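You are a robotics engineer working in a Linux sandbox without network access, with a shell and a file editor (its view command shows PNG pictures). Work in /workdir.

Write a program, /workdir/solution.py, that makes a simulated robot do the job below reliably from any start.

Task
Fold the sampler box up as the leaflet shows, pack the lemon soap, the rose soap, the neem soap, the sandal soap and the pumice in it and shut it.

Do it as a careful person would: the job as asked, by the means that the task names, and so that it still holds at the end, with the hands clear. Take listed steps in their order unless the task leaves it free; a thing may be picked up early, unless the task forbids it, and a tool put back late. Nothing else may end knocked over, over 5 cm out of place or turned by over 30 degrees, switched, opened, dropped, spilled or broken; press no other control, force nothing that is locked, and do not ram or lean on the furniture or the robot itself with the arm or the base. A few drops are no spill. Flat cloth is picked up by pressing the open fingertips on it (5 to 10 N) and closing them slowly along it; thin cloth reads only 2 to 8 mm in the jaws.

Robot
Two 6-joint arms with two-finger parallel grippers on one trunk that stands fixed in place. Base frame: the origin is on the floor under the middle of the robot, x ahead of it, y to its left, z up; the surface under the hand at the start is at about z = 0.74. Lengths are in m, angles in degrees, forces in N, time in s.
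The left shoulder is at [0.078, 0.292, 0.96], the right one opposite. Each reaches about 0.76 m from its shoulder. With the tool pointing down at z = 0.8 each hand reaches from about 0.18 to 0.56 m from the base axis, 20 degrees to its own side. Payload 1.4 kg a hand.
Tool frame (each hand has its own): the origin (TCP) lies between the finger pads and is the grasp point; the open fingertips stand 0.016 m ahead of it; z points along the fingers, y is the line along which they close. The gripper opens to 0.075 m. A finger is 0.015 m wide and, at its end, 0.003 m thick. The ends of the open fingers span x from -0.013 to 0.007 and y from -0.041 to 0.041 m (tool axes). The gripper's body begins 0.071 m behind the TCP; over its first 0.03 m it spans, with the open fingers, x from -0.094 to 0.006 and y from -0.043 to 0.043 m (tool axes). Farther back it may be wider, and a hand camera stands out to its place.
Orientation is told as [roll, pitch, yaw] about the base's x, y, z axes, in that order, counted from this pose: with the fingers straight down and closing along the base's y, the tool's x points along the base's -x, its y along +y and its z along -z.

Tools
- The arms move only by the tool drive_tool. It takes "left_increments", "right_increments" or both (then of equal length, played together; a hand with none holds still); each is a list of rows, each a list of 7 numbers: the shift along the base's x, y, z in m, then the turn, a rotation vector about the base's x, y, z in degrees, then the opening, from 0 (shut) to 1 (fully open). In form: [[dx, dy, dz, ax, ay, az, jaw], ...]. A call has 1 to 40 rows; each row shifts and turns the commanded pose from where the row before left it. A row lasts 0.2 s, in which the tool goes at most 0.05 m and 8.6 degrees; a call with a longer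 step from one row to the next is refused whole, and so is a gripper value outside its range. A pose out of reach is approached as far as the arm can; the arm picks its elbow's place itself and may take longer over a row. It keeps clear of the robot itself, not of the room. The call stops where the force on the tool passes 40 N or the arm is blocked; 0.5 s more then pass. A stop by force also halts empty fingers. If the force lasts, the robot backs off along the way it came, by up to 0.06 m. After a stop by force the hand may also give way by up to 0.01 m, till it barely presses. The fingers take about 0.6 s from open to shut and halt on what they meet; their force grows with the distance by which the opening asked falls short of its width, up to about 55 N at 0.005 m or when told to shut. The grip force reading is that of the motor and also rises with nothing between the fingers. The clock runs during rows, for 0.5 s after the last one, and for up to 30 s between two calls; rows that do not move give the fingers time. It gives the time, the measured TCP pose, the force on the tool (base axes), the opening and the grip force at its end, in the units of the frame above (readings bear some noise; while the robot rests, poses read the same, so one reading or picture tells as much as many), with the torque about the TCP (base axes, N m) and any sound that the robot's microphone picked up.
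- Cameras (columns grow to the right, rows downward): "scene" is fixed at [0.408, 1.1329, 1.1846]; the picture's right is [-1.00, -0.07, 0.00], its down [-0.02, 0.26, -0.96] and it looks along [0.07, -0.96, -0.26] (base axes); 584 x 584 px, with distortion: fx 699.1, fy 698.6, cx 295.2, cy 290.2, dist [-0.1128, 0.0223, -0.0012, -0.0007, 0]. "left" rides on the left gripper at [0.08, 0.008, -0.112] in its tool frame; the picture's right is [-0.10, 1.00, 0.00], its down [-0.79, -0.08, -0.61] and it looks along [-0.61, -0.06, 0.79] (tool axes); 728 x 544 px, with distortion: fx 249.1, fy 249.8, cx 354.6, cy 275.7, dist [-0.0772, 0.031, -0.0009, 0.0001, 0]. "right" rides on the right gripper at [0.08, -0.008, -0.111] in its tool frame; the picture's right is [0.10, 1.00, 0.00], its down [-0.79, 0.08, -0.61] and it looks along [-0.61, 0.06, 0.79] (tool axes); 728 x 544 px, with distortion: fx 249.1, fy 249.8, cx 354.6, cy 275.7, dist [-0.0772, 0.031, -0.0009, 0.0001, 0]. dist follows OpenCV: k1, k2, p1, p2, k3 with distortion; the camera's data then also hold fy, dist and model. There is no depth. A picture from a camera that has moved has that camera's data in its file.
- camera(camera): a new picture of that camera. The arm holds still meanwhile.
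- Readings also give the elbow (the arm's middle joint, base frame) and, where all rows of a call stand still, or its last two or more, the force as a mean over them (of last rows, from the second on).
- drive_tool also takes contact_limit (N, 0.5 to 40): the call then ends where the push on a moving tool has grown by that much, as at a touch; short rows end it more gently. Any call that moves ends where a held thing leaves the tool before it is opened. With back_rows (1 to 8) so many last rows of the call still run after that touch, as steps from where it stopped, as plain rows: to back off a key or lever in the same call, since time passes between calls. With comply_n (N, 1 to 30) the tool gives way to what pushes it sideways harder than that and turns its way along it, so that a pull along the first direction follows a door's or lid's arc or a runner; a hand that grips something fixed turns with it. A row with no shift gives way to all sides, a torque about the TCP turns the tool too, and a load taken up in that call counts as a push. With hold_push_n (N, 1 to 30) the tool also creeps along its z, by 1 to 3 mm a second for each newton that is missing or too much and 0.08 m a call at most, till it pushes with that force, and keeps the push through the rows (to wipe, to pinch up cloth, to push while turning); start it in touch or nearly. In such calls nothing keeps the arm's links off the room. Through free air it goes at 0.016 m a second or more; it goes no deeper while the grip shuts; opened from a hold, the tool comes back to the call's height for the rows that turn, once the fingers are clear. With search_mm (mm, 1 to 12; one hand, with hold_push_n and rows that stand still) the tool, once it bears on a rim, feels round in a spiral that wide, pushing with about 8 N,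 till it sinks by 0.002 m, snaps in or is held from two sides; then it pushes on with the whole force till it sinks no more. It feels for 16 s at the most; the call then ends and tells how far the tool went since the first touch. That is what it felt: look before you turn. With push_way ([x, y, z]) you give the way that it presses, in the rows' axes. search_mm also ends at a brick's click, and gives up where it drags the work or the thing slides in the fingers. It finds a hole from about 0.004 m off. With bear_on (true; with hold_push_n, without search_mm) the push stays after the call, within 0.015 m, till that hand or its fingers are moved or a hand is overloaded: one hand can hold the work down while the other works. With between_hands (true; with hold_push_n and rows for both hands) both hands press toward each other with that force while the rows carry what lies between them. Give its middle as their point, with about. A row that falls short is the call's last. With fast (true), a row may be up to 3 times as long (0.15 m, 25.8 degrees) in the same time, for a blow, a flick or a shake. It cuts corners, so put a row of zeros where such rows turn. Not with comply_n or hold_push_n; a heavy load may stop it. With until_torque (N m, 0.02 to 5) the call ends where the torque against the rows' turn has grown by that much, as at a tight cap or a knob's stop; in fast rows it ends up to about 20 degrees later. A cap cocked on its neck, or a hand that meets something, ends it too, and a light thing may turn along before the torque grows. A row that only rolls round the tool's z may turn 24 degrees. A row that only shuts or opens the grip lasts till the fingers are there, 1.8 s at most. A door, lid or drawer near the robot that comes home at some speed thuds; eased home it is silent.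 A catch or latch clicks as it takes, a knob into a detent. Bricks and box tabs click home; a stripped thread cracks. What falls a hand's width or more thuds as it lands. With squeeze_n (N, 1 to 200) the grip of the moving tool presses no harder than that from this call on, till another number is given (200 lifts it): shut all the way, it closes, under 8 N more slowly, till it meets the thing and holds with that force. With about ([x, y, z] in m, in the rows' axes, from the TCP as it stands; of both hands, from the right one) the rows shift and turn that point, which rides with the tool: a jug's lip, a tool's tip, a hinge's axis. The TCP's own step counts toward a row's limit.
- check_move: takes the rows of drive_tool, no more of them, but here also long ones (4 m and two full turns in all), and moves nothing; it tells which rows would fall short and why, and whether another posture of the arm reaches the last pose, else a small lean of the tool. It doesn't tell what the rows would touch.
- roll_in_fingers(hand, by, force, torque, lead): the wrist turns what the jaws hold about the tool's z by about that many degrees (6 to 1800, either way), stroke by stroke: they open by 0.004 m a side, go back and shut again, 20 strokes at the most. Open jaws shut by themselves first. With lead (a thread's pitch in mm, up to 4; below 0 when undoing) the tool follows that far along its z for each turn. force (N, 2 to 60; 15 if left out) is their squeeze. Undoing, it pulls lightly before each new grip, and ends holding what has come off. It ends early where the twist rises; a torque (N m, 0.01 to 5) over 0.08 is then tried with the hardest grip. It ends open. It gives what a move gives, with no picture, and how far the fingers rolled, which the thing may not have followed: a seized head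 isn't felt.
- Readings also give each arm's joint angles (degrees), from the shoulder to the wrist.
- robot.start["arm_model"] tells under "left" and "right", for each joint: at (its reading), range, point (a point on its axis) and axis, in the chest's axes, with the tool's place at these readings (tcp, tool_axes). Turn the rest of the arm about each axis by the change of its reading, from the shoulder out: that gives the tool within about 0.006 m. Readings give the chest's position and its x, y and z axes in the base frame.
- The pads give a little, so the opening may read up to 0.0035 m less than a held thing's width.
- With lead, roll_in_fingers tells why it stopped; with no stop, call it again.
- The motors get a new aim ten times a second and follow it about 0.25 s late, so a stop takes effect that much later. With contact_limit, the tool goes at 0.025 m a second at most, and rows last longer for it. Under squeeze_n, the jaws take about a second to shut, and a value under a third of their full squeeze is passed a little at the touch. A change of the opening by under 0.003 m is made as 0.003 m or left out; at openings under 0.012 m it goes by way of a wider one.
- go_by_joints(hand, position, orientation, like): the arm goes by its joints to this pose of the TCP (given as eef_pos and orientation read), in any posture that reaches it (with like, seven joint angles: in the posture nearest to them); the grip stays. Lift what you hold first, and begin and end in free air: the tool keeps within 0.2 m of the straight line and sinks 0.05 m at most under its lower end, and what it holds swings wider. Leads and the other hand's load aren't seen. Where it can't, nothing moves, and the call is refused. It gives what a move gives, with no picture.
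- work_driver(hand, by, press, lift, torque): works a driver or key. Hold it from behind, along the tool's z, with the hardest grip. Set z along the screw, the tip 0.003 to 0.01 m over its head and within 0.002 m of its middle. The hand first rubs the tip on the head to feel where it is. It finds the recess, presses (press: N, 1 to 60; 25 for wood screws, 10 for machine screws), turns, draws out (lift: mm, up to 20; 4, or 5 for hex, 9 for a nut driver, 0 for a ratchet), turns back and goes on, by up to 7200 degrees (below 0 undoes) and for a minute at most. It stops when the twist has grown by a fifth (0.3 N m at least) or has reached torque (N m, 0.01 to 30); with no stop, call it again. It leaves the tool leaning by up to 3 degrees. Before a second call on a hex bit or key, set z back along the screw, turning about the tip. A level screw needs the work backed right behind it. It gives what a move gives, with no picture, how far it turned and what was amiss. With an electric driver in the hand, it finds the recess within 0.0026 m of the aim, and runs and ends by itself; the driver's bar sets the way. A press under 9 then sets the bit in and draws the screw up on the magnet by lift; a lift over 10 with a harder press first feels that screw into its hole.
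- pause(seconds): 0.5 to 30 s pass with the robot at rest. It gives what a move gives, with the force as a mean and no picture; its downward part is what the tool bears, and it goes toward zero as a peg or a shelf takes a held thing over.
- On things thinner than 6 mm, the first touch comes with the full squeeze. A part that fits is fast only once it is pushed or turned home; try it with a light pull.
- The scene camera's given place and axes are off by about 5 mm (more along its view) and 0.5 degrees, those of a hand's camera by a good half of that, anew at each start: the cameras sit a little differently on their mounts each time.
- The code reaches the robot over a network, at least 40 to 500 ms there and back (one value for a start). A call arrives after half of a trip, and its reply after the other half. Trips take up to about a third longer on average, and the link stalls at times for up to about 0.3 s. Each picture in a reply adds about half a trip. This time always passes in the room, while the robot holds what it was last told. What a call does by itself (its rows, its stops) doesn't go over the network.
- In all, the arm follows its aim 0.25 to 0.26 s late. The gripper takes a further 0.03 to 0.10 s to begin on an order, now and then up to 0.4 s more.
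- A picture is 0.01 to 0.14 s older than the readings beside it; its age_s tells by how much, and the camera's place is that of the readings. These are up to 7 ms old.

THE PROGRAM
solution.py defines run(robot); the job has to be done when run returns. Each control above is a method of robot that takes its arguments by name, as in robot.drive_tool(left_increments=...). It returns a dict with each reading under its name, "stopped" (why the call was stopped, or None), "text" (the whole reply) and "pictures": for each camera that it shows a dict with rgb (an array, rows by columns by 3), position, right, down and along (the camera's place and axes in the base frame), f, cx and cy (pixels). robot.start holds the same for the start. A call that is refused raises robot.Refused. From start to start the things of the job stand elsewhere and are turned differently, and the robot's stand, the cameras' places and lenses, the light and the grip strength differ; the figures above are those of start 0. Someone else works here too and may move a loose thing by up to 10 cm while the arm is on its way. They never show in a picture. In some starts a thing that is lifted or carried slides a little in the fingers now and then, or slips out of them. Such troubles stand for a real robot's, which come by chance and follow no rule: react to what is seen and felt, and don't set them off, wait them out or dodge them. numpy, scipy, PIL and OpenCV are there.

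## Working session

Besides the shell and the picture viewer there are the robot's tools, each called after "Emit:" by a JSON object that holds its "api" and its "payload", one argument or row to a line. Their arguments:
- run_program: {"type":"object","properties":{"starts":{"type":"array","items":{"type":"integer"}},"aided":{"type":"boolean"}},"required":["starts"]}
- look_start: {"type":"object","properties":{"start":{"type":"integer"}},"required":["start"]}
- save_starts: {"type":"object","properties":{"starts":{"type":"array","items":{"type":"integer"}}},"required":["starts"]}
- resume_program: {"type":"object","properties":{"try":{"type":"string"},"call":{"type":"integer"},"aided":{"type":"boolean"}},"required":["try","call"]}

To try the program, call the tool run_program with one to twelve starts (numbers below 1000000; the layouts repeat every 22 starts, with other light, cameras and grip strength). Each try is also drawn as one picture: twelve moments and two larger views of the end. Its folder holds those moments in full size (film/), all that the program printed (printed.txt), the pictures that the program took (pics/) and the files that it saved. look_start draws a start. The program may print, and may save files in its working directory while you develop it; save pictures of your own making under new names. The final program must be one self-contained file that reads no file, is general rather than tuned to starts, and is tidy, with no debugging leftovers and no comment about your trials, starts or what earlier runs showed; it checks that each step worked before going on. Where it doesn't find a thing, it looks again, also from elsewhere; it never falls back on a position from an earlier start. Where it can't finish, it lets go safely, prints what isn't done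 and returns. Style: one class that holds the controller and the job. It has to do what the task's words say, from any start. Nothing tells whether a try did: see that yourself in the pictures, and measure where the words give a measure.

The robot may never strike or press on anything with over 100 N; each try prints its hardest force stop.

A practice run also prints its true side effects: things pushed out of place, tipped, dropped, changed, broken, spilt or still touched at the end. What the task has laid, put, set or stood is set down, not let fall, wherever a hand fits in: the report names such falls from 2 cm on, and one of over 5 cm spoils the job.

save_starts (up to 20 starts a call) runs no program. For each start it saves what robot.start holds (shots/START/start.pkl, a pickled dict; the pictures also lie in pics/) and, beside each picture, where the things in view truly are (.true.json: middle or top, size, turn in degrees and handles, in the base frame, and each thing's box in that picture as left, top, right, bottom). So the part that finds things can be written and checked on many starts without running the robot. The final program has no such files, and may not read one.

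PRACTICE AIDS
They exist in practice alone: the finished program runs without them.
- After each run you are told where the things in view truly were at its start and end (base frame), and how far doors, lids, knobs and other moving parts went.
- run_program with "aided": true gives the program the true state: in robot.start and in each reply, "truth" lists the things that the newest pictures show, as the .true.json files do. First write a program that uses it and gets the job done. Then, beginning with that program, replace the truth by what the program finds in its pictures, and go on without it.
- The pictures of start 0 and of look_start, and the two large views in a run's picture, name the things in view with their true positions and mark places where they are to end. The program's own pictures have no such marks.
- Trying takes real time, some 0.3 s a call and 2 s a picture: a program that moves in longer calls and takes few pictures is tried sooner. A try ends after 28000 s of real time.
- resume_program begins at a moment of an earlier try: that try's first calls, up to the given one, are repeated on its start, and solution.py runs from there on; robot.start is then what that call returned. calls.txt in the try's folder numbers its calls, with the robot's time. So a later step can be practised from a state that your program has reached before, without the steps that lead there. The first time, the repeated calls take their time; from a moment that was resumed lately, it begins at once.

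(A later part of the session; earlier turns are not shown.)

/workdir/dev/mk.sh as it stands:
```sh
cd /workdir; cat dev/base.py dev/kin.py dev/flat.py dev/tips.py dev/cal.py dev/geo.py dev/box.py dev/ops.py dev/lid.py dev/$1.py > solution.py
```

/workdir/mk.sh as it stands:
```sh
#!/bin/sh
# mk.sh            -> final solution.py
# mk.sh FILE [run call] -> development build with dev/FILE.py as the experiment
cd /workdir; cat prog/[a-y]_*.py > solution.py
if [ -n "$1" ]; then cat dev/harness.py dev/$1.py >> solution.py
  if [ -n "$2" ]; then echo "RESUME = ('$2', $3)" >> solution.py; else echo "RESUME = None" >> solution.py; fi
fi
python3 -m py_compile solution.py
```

```bash
cd /workdir && sed -n '/===== fold the lid/,$p' runs/122_start174/log.txt | cut -c1-170 | head -70; echo; sed -n '/===== fold the lid/,$p' runs/118_start80/log.txt | cut -c1-150 | head -24
```

```text
#227 t490 ===== fold the lid [388,-57,-1 e-5,-3,+0.5] B2
#228 t493 park:6<grip_side:3 l@-118,288,131 w75.0 F0,-0,0 [388,-57,-1] 
#229 t494 approach:2<grip_side:4 r@-102,-290,134 w34.7 F0,1,0 [388,-57,-1] 
#230 t499 approach:2<grip_side:4 r@-1,-79,83 w34.7 F-1,-0,0 [388,-57,-1] B2 
#231 t499 approach:4<grip_side:4 LOOK right ok 226/245 s3 0.1s [388,-57,-1 e-6,-3,+0.4] B2
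#232 t500 grip_side:5<take_lid:4 r@-1,-79,22 w34.7 F-2,-1,1 [388,-57,-1] B2 
#233 t502 pinch:1<grip_side:6 r@-2,-79,22 w2.0 g52 F-0,0,-0 [388,-56,-1] B2 
#234 t503 grip_side:10<take_lid:4 r@-2,-79,22 w2.0 g52 F4,2,3 [374,-61,-1] 
#235 t505 take_lid:5<fold_lid:6 r@-37,-79,61 w1.9 g52 F1,-0,7 [342,-60,0 t12] 
#236 t506 approach:2<take_lid:13 l@-100,293,130 w60.0 F-0,-0,0 [342,-60,0 t12] 
#237 t510 approach:2<take_lid:13 l@106,143,158 w60.0 F-3,0,0 [342,-60,0 t12] 
#238 t510 approach:4<take_lid:13 LOOK left LOST 120/280 s97 0.4s [342,-60,0 t12 e+8,-5,+0.0]
#238 t510 TROUBLE RuntimeError('the box is not to be seen') 
#239 t512 unpinch:3<let_go:10 l@131,186,184 w72.1 F-4,0,-1 [342,-60,0 t12] 
#240 t514 unpinch:3<let_go:10 r@-65,-76,107 w24.8 F-0,-1,-2 [344,-60,0] 
#241 t517 park:6<inspect:3 l@-98,290,131 w75.0 F0,0,1 [344,-60,0] 
#242 t521 inspect:4 r@-2,-28,107 w75.0 F-1,0,1 [344,-60,0] 
#243 t521 inspect:5 LOOK right LOST 181/261 s6 1.7s [344,-60,0 e+24,-5,+0.0]
#244 t525 hover:8<look_about:2 r@-25,-15,207 w75.0 F2,1,2 [344,-60,0] 
#245 t525 look_about:3<inspect:5 LOOK right ok 279/281 s13 1.3s [344,-60,0 e-3,-2,+0.3] B-0~(3) L0~(-5)
#245 t525 ===== fold the lid [344,-60,0 e-3,-2,+0.3] B-0~(3) L0~(-5)
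#246 t528 approach:2<grip_side:4 r@3,-19,207 w34.2 F1,1,1 [344,-60,0] 
#247 t531 approach:2<grip_side:4 r@-0,-78,83 w34.2 F-1,0,-1 [344,-60,0] 
#248 t531 approach:4<grip_side:4 LOOK right ok 242/247 s5 0.1s [344,-60,0 e-6,-3,+0.3] B-0 L0~(-3)
#249 t532 grip_side:5<take_lid:4 r@-0,-78,22 w34.2 F-1,-1,-0 [344,-60,0] 
#250 t534 pinch:1<grip_side:6 r@-1,-78,21 w2.0 g52 F-0,-1,0 [344,-57,0] 
#251 t535 grip_side:10<take_lid:4 r@-3,-79,22 w2.0 g52 F-2,-0,0 [372,-59,-1 t1] 
#252 t538 take_lid:5<fold_lid:6 r@-40,-79,59 w2.0 g52 F1,1,-1 [348,-61,0 t43] 
#253 t539 approach:2<take_lid:13 l@-99,289,131 w60.0 F1,-0,-0 [348,-61,0 t43] 
#254 t542 approach:2<take_lid:13 l@104,143,159 w60.0 F3,-0,0 [348,-61,0 t43] 
#255 t542 approach:4<take_lid:13 LOOK left ok 346/407 s6 0.1s [348,-61,0 t43 e+1,-2,-1.9]
#256 t544 take_lid:14<fold_lid:6 l@110,57,154 w60.0 F-4,2,-1 [347,-62,-1 t43] 
#257 t545 take_lid:20<fold_lid:6 l@90,57,171 w25.2 F3,2,-1 [348,-62,-1 t43] L5 
#258 t546 pinch:1<take_lid:21 l@77,57,179 w2.0 g52 F3,1,-1 [349,-61,-1 t43] L8 
#259 t548 take_lid:22<fold_lid:6 l@29,58,191 w2.0 g52 F3,-1,1 [349,-61,0 t44] L11 
#260 t549 unpinch:3<take_lid:23 r@-60,-77,106 w32.1 F1,0,0 [348,-61,-1 t44] B37 L11 
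#261 t554 take_lid:24<fold_lid:6 r@-21,-198,147 w45.1 F-0,1,-1 [347,-61,-1 t44] B36 L11 
#262 t559 take_lid:28<fold_lid:6 l@37,55,97 w2.0 g52 F-0,0,0 [373,-67,-2 t1] B90 L31 
#263 t563 take_lid:30<fold_lid:6 [373,-67,-2 t1] B90 L31 
#264 t565 take_lid:31<fold_lid:6 l@88,55,99 w2.0 g52 F-3,1,1 [376,-67,-2 t1] B67 L23 
#265 t567 approach:2<fold_wing:4 r@90,-149,102 w45.1 F-1,-0,0 [376,-67,-2 t1] B67 L23 
#266 t567 approach:4<fold_wing:4 LOOK right ok 235/239 s8 0.1s [376,-67,-2 t1 e-8,+0,+0.7] B67 L23
#267 t568 fold_wing:7<repeat:3 r@84,-86,104 w45.1 F1,0,0 [376,-67,-2 t1] B67 L23 
#268 t570 pinch:1<fold_wing:8 r@84,-86,105 w2.0 g52 F-0,0,1 [375,-66,-2 t1] B67 L23 
#269 t574 fold_wing:9<repeat:3 r@71,-75,107 w2.0 g52 F1,-5,-0 [373,-65,-4 t1] B69 L22 P-2 wr103 
#270 t578 fold_wing:10<repeat:3 [373,-65,-4 t1] B69 L22 P-2 wr103 
#271 t581 fold_wing:11<repeat:3 r@74,-81,107 w2.0 g52 F2,-0,0 [373,-66,-4 t1] B68 L23 wr61 
#272 t583 fold_wing:12<repeat:3 r@42,-145,107 w30.1 F-2,0,0 [374,-66,-3 t1] B68 L23 wr58 
#273 t586 approach:2<fold_wing:25 r@88,-134,103 w55.1 F-2,1,-0 [374,-66,-3 t1] B67 L23 wr58 
#274 t586 approach:4<fold_wing:25 LOOK right ok 237/250 s12 0.2s [374,-66,-3 t1 e-4,-5,-0.1] B67(70) L23(18) wr58(60?)
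#275 t588 fold_wing:28<repeat:3 r@87,-96,107 w55.1 F1,-1,0 [374,-66,-3 t1] B67 L23 wr58 
#276 t591 fold_wing:29<repeat:3 r@75,-47,105 w35.4 F-0,-3,-0 [377,-64,-2 t1] B66 L24 wr130 
#277 t592 fold_wing:31<repeat:3 r@80,-48,105 w4.9 g52 F0,-3,0 [372,-62,-3 t1] B65 L25 wr172 
#278 t597 fold_wing:32<repeat:3 [372,-62,-3 t1] B65 L25 wr172 
#279 t598 fold_wing:34<repeat:3 r@79,-60,105 w45.2 F0,-0,-0 [374,-63,-2 t1] B65 L25 wr117 
#280 t601 fold_wing:35<repeat:3 r@80,-79,106 w51.2 F-3,1,-0 [374,-63,-2] B65 L25 wr101 
#281 t602 fold_wing:36<repeat:3 r@81,-137,108 w55.3 F-2,1,0 [374,-63,-2] B65 L25 wr101 
#282 t602 fold_wing:39<repeat:3 LOOK right ok 265/281 s9 0.1s [374,-63,-2 e-6,-4,-0.4] B65 L25 wr101(98)
#283 t604 approach:2<hand_over:2 r@82,-142,108 w40.1 F-1,-0,0 [374,-63,-2] B65 L25 wr101 
#284 t605 approach:2<hand_over:2 r@87,-93,212 w40.1 F-0,-1,-1 [374,-63,-2] B65 L25 wr101 
#285 t606 approach:2<hand_over:2 r@88,-101,218 w40.1 F-1,0,0 [374,-63,-2] B65 L25 wr101 
#286 t606 approach:4<hand_over:2 LOOK right ok 213/219 s6 0.1s [374,-63,-2 e-6,-4,+0.0] B65 L25 wr101(98)
#287 t608 hand_over:4<fold_lid:8 r@86,-48,181 w40.1 F-2,0,1 [374,-64,-2] B65 L25 wr101 
#288 t609 pinch:1<hand_over:5 r@86,-49,180 w2.0 g52 F0,0,2 [374,-63,-2] B65 L25 wr101 
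#289 t611 hand_over:6<fold_lid:8 l@87,144,97 w30.1 F0,-0,-0 [373,-63,-2] B66 L23 wr101 
#290 t612 approach:2<fold_wing:4 l@87,148,109 w45.1 F-1,0,0 [373,-63,-2] B66 L23 wr101 
#291 t612 approach:4<fold_wing:4 LOOK left ok 288/309 s1 0.1s [373,-63,-2 e-6,-4,-0.5] B66 L23 wr101(97)
#292 t614 fold_wing:7<repeat:3 l@86,89,110 w45.1 F-3,0,0 [373,-62,-2] B66 L23 wr101 
#293 t615 pinch:1<fold_wing:8 l@86,89,109 w2.0 g52 F-0,-1,2 [373,-63,-2] B66 L23 wr101 
#294 t619 fold_wing:9<repeat:3 l@77,78,111 w2.0 g52 F-1,4,1 [373,-64,-2] B66 L24 wl105 wr101 

#271 t632 ===== fold the lid [398,-87,0 e+5,-8,-0.4]
#272 t636 park:6<grip_side:3 l@-117,279,132 w74.9 F0,-0,0 [398,-87,0] 
#273 t638 approach:2<grip_side:4 r@-123,-281,134 w33.5 F-1,1,-0 [398,-87,0] 
#274 t642 approach:2<grip_side:4 r@0,-81,85 w33.5 F1,0,-0 [398,-87,0] 
#275 t642 approach:4<grip_side:4 LOOK right ok 233/245 s6 0.1s [398,-87,0 e+4,-8,-0.5]
#276 t644 grip_side:5<take_lid:4 r@0,-81,25 w33.5 F0,-0,0 [398,-87,0] 
#277 t645 pinch:1<grip_side:6 r@-1,-82,25 w2.2 g53 F-2,-0,0 [398,-86,0] 
#278 t646 grip_side:10<take_lid:4 r@0,-82,25 w2.2 g54 F3,1,3 [376,-89,0] 
#279 t649 take_lid:5<fold_lid:6 r@-38,-83,62 w2.2 g54 F-0,-0,14 [351,-88,1 t43] 
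#280 t650 approach:2<take_lid:13 l@-90,279,132 w60.1 F-1,-0,-1 [351,-88,1 t43] 
#281 t654 approach:2<take_lid:13 l@101,141,158 w60.1 F-2,1,-0 [352,-88,1 t44] 
#282 t654 approach:4<take_lid:13 LOOK left ok 336/365 s2 0.1s [352,-88,1 t44 e+7,-7,-2.2]
#283 t656 take_lid:14<fold_lid:6 l@108,55,155 w60.1 F-3,0,0 [353,-88,1 t43] 
#284 t657 take_lid:20<fold_lid:6 l@86,57,171 w24.8 F3,-0,1 [353,-88,1 t43] L5 
#285 t659 pinch:1<take_lid:21 l@74,57,179 w2.2 g54 F3,0,-0 [353,-88,1 t44] L7 
#286 t661 take_lid:22<fold_lid:6 l@29,58,191 w2.2 g54 F4,0,1 [352,-87,1 t44] L9 
#287 t663 unpinch:3<take_lid:23 r@-60,-86,109 w32.0 F-1,-0,-1 [349,-89,1 t45] B37 L10 
#288 t668 take_lid:24<fold_lid:6 r@-19,-201,150 w45.0 F-1,0,0 [348,-89,1 t45] B37 L10 
#289 t673 take_lid:28<fold_lid:6 l@34,54,96 w2.2 g54 F0,-1,2 [369,-92,-1 t1] B91 L30 
#290 t677 take_lid:30<fold_lid:6 [369,-92,-1 t1] B91 L30 
#291 t679 take_lid:31<fold_lid:6 l@85,55,98 w2.2 g54 F-1,0,-0 [374,-92,0 t1] B68 L22 
#292 t681 approach:2<fold_wing:4 r@91,-151,106 w45.0 F-1,0,-1 [374,-92,0 t1] B68 L22 
#293 t681 approach:4<fold_wing:4 LOOK right ok 226/238 s8 0.1s [374,-92,0 t1 e+1,-6,-0.9] B68 L22
#294 t683 fold_wing:7<repeat:3 r@83,-90,107 w45.0 F1,-0,-1 [374,-92,0 t1] B68 L22 
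```

```bash
cd /workdir && sh mk.sh && cmp solution.py dev/final_v4.py && echo same && wc -l prog/*
```

```text
same
   321 prog/a_geo.py
   250 prog/b_see.py
   148 prog/c_find.py
   444 prog/d_ctl.py
   404 prog/e_table.py
   238 prog/f_tray.py
   222 prog/g_lid.py
    75 prog/h_job.py
  2102 total
```

```bash
cd /workdir && cat prog/g_lid.py prog/h_job.py
```

```text
    # ------------------------------------------------------------ the lid

    def lid(self):
        """The lid's crease and axes, in the box's axes, as they are estimated."""
        k = FOLDS.index('lid')
        R, origin = [a[k] for a in panel_frames(self.state)]
        return self.axes.T @ (origin + R @ PANELS[k].crease - self.origin), self.axes.T @ R

    def wing_in(self, s):
        return self.folded(('wing', s), 88)

    def lid_down(self, least):
        return self.sure('back') and self.folded('lid', least - self.angle('back'))

    def expect_lid(self, back, lid, sigma, tipped=0):
        """The tray and the lid have been put this way."""
        self.state[:3] = self.origin + self.axes @ (FRONT_EDGE - Ry(-tipped) @ FRONT_EDGE)
        self.doubt(4, 2, 1.5)
        self.state[2], self.state[4] = (FRONT_EDGE - Ry(-tipped) @ FRONT_EDGE)[2], -tipped
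        self.expect('back', back, sigma)
        self.expect('lid', lid, sigma)

    def take_lid(self, s):
        """Tips the tray so that this hand can pinch the lid, and stands the lid upright."""
        back, lid = self.angle('back'), self.angle('lid')
        by_flap, tipped = self.angle('wing', s) > 15, np.clip(90 - back - lid, 0, 45)
        tipping = self.grip_side(-s, 'lid', 0, 17)
        self.move({-s: [tipping(a, 3) for a in np.linspace(0, tipped, 5)]})
        self.expect_lid(back, lid, 3, tipped)

        def grip(frame, jaw=0, out=0, **more):
            if by_flap:
                return flap_grip(s, frame, self.angle('flap'), jaw, out)
            return wing_grip(s, frame, 0, jaw, out - 32, 52, 55, **more)

        self.approach(s, grip(self.lid(), 60, 85, upright_by=20, under=10))
        self.move({s: [grip(self.lid(), 60, upright_by=20, under=10)]})
        back, lid, tipped = self.angle('back'), self.angle('lid'), -self.state[4]
        pinched, raised = max(back, 20 - lid), max(back, 48 - lid)
        self.expect('back', raised - 10, 22)
        self.expect('lid', lid + 10, 12)
        if pinched > back:
            self.move({s: [grip(lid_frame((back + pinched) / 2, lid, tipped), 25, upright_by=10)]})
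        self.pinch(s, grip(lid_frame(pinched, lid, tipped)))
        self.move({s: [grip(lid_frame(b, lid, tipped)) for b in np.linspace(pinched, raised, 4)]}, step=12)
        self.unpinch(-s)
        self.travel(-s, Way(vec(-20, -s * 200, 150), sideways(-s, 45, -10), 45))
        # While the back wall leans over the tray, its own crease bends rather than the lid's.
        creasing = (min(90, 114 - tipped), 10, tipped), (90, 10, min(24, tipped)), (90, 10, 0), (90, 32, 0)
        path = [(raised, lid, tipped), *([(62, 28, 0)] if by_flap else creasing)]
        self.move({s: [grip(lid_frame(*row)) for leg in zip(path, path[1:]) for row in np.linspace(*leg, 4)[1:]]})
        if not by_flap:
            self.pause(3)
            self.move({s: [grip(lid_frame(80, 32)), grip(lid_frame(62, 28))]}, step=15)
        self.expect_lid(59, 30, 3)

    def fold_wing(self, s):
        """Turns a wing in between the fingers, then presses it flat to the lid and lets it spring back to upright."""
        start = self.angle('wing', s)
        if start < 45:
            self.approach(s, wing_grip(s, self.lid(), start, 45, 60))
            frame = self.lid()
            self.expect(('wing', s), 60, 25)
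            self.move({s: [wing_grip(s, frame, start, 45)]})
            self.pinch(s, wing_grip(s, frame, start))
            self.move({s: [wing_grip(s, frame, a) for a in np.linspace(start, 105, 9)]})
            self.pause(3)
            self.move({s: [wing_grip(s, frame, 85), wing_grip(s, frame, 62)]}, swing=4)
            self.move({s: [wing_grip(s, frame, *row) for row in ((62, 30), (62, 30), (62, 30, 45), (30, 30, 70))]})
            self.expect_lid(self.angle('back'), self.angle('lid'), 3)

        def finger(v, n, jaw, force=(0, 0)):
            R = Ry(90) @ sideways(s, 60)
            return on(frame, Way(vec(62, s * v, n), R, jaw, vec(-5, np.sign(R[2, 1]) * jaw / 2, 16),
                                 vec(0, s * force[0], force[1])))

        def face(a, jaw=55, force=0, over=0):
            c, n = cs(a)
            return finger(77 + 28 * c + 1.5 * n, 28 * n + (over - 1.5) * c, jaw, (-force * n, force * c))

        frame = self.lid()
        self.approach(s, finger(135, 22, 55))
        frame = self.lid()
        self.expect(('wing', s), 101, 20)
        self.move({s: [finger(99, 22, 55)]})
        self.move({s: [face(62, 55, 2, 6), face(75, 55, 2, 8), face(90, 55, 2), face(105, 55, 3), face(120, 50, 3),
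                       finger(55, 22, 42, (-3, 0)), finger(49, 19, 35, (-2, 0))]}, step=6)
        self.move({s: [finger(49, 13, 21), finger(49, 4, 0)]}, step=4, squeeze_n=200)
        self.pause(4)
        pressed = 4 < self.width(s) < 11
        self.move({s: [finger(52, 11, 16), finger(57, 17, 31), face(125, 45)]}, step=4)
        self.move({s: [face(a, 50) for a in (115, 105, 95, 85)]}, step=3)
        self.move({s: [finger(100, 28, 55), finger(140, 28, 55)]})
        self.expect(('wing', s), *((101, 3) if pressed else (60, 20)))
        self.expect_lid(self.angle('back'), self.angle('lid'), 3)
        self.look(s)

    def hand_over(self, s):
        """This hand takes the lid by its flap, and the other lets go."""
        self.approach(s, flap_grip(s, self.lid(), 0, 40, 65))
        frame = self.lid()
        self.move({s: [flap_grip(s, frame, 0, 40)]})
        self.pinch(s, flap_grip(s, frame))
        self.move({-s: [wing_grip(-s, frame, 0, jaw, out, 52, 55) for jaw, out in ((30, -32), (30, -32), (30, 55))]})
        self.expect_lid(self.angle('back'), self.angle('lid'), 3)

    def fold_flap(self, s):
        """Turns the flap in between the fingers while the other hand backs the lid, and lets the lid lean back."""
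        def frame(t):
            return lid_frame(back + (38 - back) * t, lid + (22 - lid) * t)

        def backing(t, force=0, up=34, v=55, off=1.5):
            R = Ry(90) @ sideways(-s, 57)
            return on(frame(t), Way(vec(up, -s * v, -off), R, 55, vec(-5, -np.sign(R[2, 1]) * 27.5, 16), force * EZ))

        back, lid, start = self.angle('back'), self.angle('lid'), self.angle('flap')
        self.travel(-s, backing(0, 0, 45, 135, 8))
        self.move({-s: [backing(0, 0, 40, 110, 8), backing(0, off=8)]})
        self.expect('flap', 57, 20)
        steps = np.linspace(0, 1, 9)[1:]
        self.move({s: [flap_grip(s, frame(t), start + (104 - start) * t) for t in steps],
                   -s: [backing(t, 1.2) for t in steps]})
        self.pause(3)
        self.move({s: [flap_grip(s, frame(1), 85), flap_grip(s, frame(1), 64)], -s: [backing(1)]}, swing=4)
        self.move({s: [flap_grip(s, frame(1), 64, 30, out) for out in (0, 0, 60)]})
        self.move({-s: [backing(1, off=8), backing(1, 0, 55, 135, 8)]})
        self.expect_lid(38, 20, 6)

    def fold_lid(self):
        """Stands the back wall up, then folds the wings and the flap in; one hand holds the lid all the while."""
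        near, far = -self.far, self.far
        if self.wing_in(near):
            self.take_lid(near)
        else:
            self.take_lid(far)
            self.repeat(lambda: self.wing_in(near), lambda: self.fold_wing(near))
            self.hand_over(near)
        self.repeat(lambda: self.wing_in(far), lambda: self.fold_wing(far))
        self.fold_flap(near)
        for s in SIDES:
            self.expect(('wing', s), 100, 7)
        self.inspect(far)

    def shut_lid(self):
        """One hand brings the lid over by its flap and steers that inside; the other holds the lid, then the box."""
        s, tips = self.far, finger_points(0, length=0)

        def pushing(R, place, normal, force, off):
            lead = foremost(tips @ R.T, normal) * (1, 0, 1)
            return Way(place - (1.5 + off) * normal - lead, R, 0, TIP, force * normal)

        def on_flap(back, lid, flap, force=0, off=0):
            crease, L = lid_frame(back, lid)
            F, r = L @ Ry(-flap), np.interp(back + lid, (60, 110), (27, 17))
            return pushing(sideways(s, 45, -12), crease + L @ (119.2, s * 12, 0) + r * F[:, 0], F[:, 2], force, off)

        def on_lid(back, lid, force=0, off=0):
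            crease, L = lid_frame(back, lid)
            return pushing(sideways(-s, 58, -3), crease + L @ (92, -s * 50, 0), L[:, 2], force, off)

        def fork(lid, flap, inward=0, down=0, up=0, front=None):
            crease, L = lid_frame(89, lid)
            rear = crease + L @ (78, 0, -1.5)
            front = crease + L @ (119.2 * EX + Ry(-flap) @ (27, 0, -1.5)) if front is None else vec(front, 0, 55)
            span = rear - front
            R = sideways(s, 45, -math.degrees(math.atan2(span[2], span[0])))
            return Way((front + rear) / 2 + (0, s * 25, up), R, min(75, np.linalg.norm(span)), vec(4, 0, 16),
                       (inward, 0, -down))

        def stop(u, z=38, force=0):
            return Way(vec(u, s * 15, z), sideways(-s, 42, 18), 0, TIP, (-force, 0, 0))

        def angles():
            return vec(self.angle('back'), self.angle('lid'), self.angle('flap'))

        self.park(-s)
        self.approach(s, shifted(on_flap(*angles(), off=12), 0, s * 100, 20))
        end = np.maximum(angles() + (0, 0, 8), (74, 42, 0))
        self.move({s: [on_flap(*angles(), off=10)]})
        rows = np.linspace(angles(), end, 9)
        self.move({s: [on_flap(*row, min(1, 0.35 * i)) for i, row in enumerate(rows)]}, step=12)
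        self.expect_lid(*end[:2], 10)
        self.expect('flap', end[2], 4)
        self.approach(-s, shifted(on_lid(*end[:2], off=12), 20, -s * 100, 0))
        back, lid, flap = angles()
        if back + lid < 100:
            raise RuntimeError('the lid has slipped from the finger')
        # A stiff lid crease is bent from above, by the flap: a push on the lid would slide the box.
        if back - lid > 50:
            self.servo({s: [on_flap(*row, flap, 1.5) for row in np.linspace((back, lid), (89, 55), 6)[1:]]}, step=8)
            back, lid = 89, 55
        taken = min(back + 3, 89), lid + 4
        self.move({-s: [on_lid(back, lid, off=30), on_lid(back, lid, off=12), on_lid(back, lid, 0.3)]}, step=20)
        self.move({-s: [on_lid(*taken, 1)], s: [on_flap(back, lid, flap, off=14)]}, step=5)
        self.servo({-s: [on_lid(*row, 1.2) for row in np.linspace(taken, (89, 61), 4)]}, step=8)
        self.expect_lid(88, 60, 10)
        self.expect('flap', end[2] - 8, 4)
        self.approach(s, fork(63, 56, up=35))
        if angles()[:2].sum() < 135:
            raise RuntimeError('the lid has slipped from the finger')
        self.move({s: [fork(63, 56, up=8)]})
        self.move({s: [fork(63, 56, -0.5, 1)]}, step=4)
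        self.move({-s: [on_lid(89, 61, off=12), stop(100, 85), stop(88)]})
        self.move({-s: [stop(72, force=0.5)]}, step=6)
        self.expect('lid', 88, 18)
        self.expect('back', 88, 10)
        self.expect('flap', 85, 15)
        self.servo({s: [fork(63, 68, 0.2, 1), fork(64, 80, 1, 1), fork(64, 96, 2, 1), fork(65, 112, 3.2, 1)],
                    -s: [stop(71, force=force) for force in (0.8, 1.4, 2.3, 3.3)]}, step=4)
        self.move({s: [fork(69, 112, 3.2, 1.5), fork(73, 110, 3.2, 1.5), fork(78, 0, 3.2, 3, front=-52)],
                   -s: [stop(71, force=3.3)]}, step=3)
        self.move({s: [fork(80, 0, 1.5, 3.5, front=-58), fork(82, 0, 0, 3.5, front=-63)],
                   -s: [stop(71, force=1.5)]}, step=1.5)
        self.move({s: [fork(86, 0, 0, 3, front=-69), fork(90, 0, 0, 4, front=-73)]}, step=3)
        self.pause(4)
        self.move({-s: [stop(74), stop(90)]}, step=5)
        self.move({s: [fork(90, 0, front=-74), fork(90, 0, up=15, front=-74)]}, step=3)
        self.rise(s, 70)
        self.rise(-s, 90)
        self.doubt(5, 3)
        self.inspect(s)

    def press_lid(self):
        """Presses the lid's front edge down with two fingertips."""
        s, way = -self.far, Way(vec(-35, 0, 49), upright(), 60)
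        self.park(-s)
        self.approach(s, shifted(way, z=90))
        self.expect('lid', 92, 6)
        self.move({s: [shifted(way, z=30), shifted(way, z=10), way._replace(push=-3 * EZ)]}, step=6)
        self.pause(3)
        self.move({s: [shifted(way, z=12)]}, step=3)
        self.rise(s, 80)
        self.inspect(s)

    # ------------------------------------------------------------ the job

    def let_go(self):
        """Sets down what the hands hold, opens them and draws them back."""
        for s in SIDES:
            goal = Goal(*self.read_pose(s), 0)
            with suppress(*self.mishaps):
                if self.held.get(s) and self.width(s) > 12:
                    self.move({s: [goal._replace(p=goal.p + (8 - self.tip(s)[2]) * EZ)]}, contact_limit=8)
            self.soaps.pop(self.held.pop(s, None), None)
            with suppress(*self.mishaps):
                if self.tip(s)[2] < 200 and np.abs(self.tip(s)[:2]).max() < 200 or self.tip(s)[2] < 60:
                    self.unpinch(s, max(self.width(s) + 12, 25 * (self.width(s) > 1.2)))
        self.doubt(6, 3, 1)
        if self.locked:
            self.expect_lid(self.angle('back'), self.angle('lid'), 15)

    def achieve(self, what, done, act, tries=4):
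        """Acts until a step is seen to be done, and tells whether it is."""
        for _ in range(tries):
            try:
                self.fetch_tray()
                if done():
                    return True
                act()
            except self.mishaps as trouble:
                print(f'Trouble while trying to {what}: {trouble}')
                self.let_go()
                with suppress(*self.mishaps):
                    self.inspect(-self.far)
        return done()

    def steps(self):
        """The job: for each step what it is, how to tell that it is done, and how to do it."""
        yield 'find the box', lambda: self.work_y is not None, self.survey
        yield 'make room', lambda: len(self.soaps) == len(SOAPS) and not self.ill_placed(), self.clear_way, 20
        for s in SIDES:
            yield f'fold the {HAND[s]} side up', lambda: self.folded(('side', s), 83), lambda: self.raise_side(s)
        for end in SIDES:
            for s in SIDES:
                yield (f"fold the {HAND[s]} {'back' if end > 0 else 'front'} ear in",
                       lambda: self.folded(('ear', s, end), 78), lambda: self.fold_ear(s, end))
        yield 'crease the front wall', lambda: self.folded('front', 11), self.crease_front
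        yield 'lock the front wall', lambda: self.locked, self.lock_front
        yield 'fold the lid', lambda: all(map(self.wing_in, SIDES)) and self.folded('flap', 40), self.fold_lid
        yield ('pack the soaps and the pumice',
               lambda: len(self.packed) == len(SOAPS) and not self.jutting(), self.pack_next, 28)
        yield 'shut the lid', lambda: self.lid_down(165), self.shut_lid
        yield 'press the lid home', lambda: self.lid_down(176), self.press_lid

    def work(self):
        steps = self.steps()
        for step in steps:
            if not self.achieve(*step):
                print('Not done:', '; '.join(what for what, *_ in (step, *steps)))
                break
        for s in SIDES:
            with suppress(*self.mishaps):
                self.park(s)


def run(robot):
    BoxFolder(robot).work()
```

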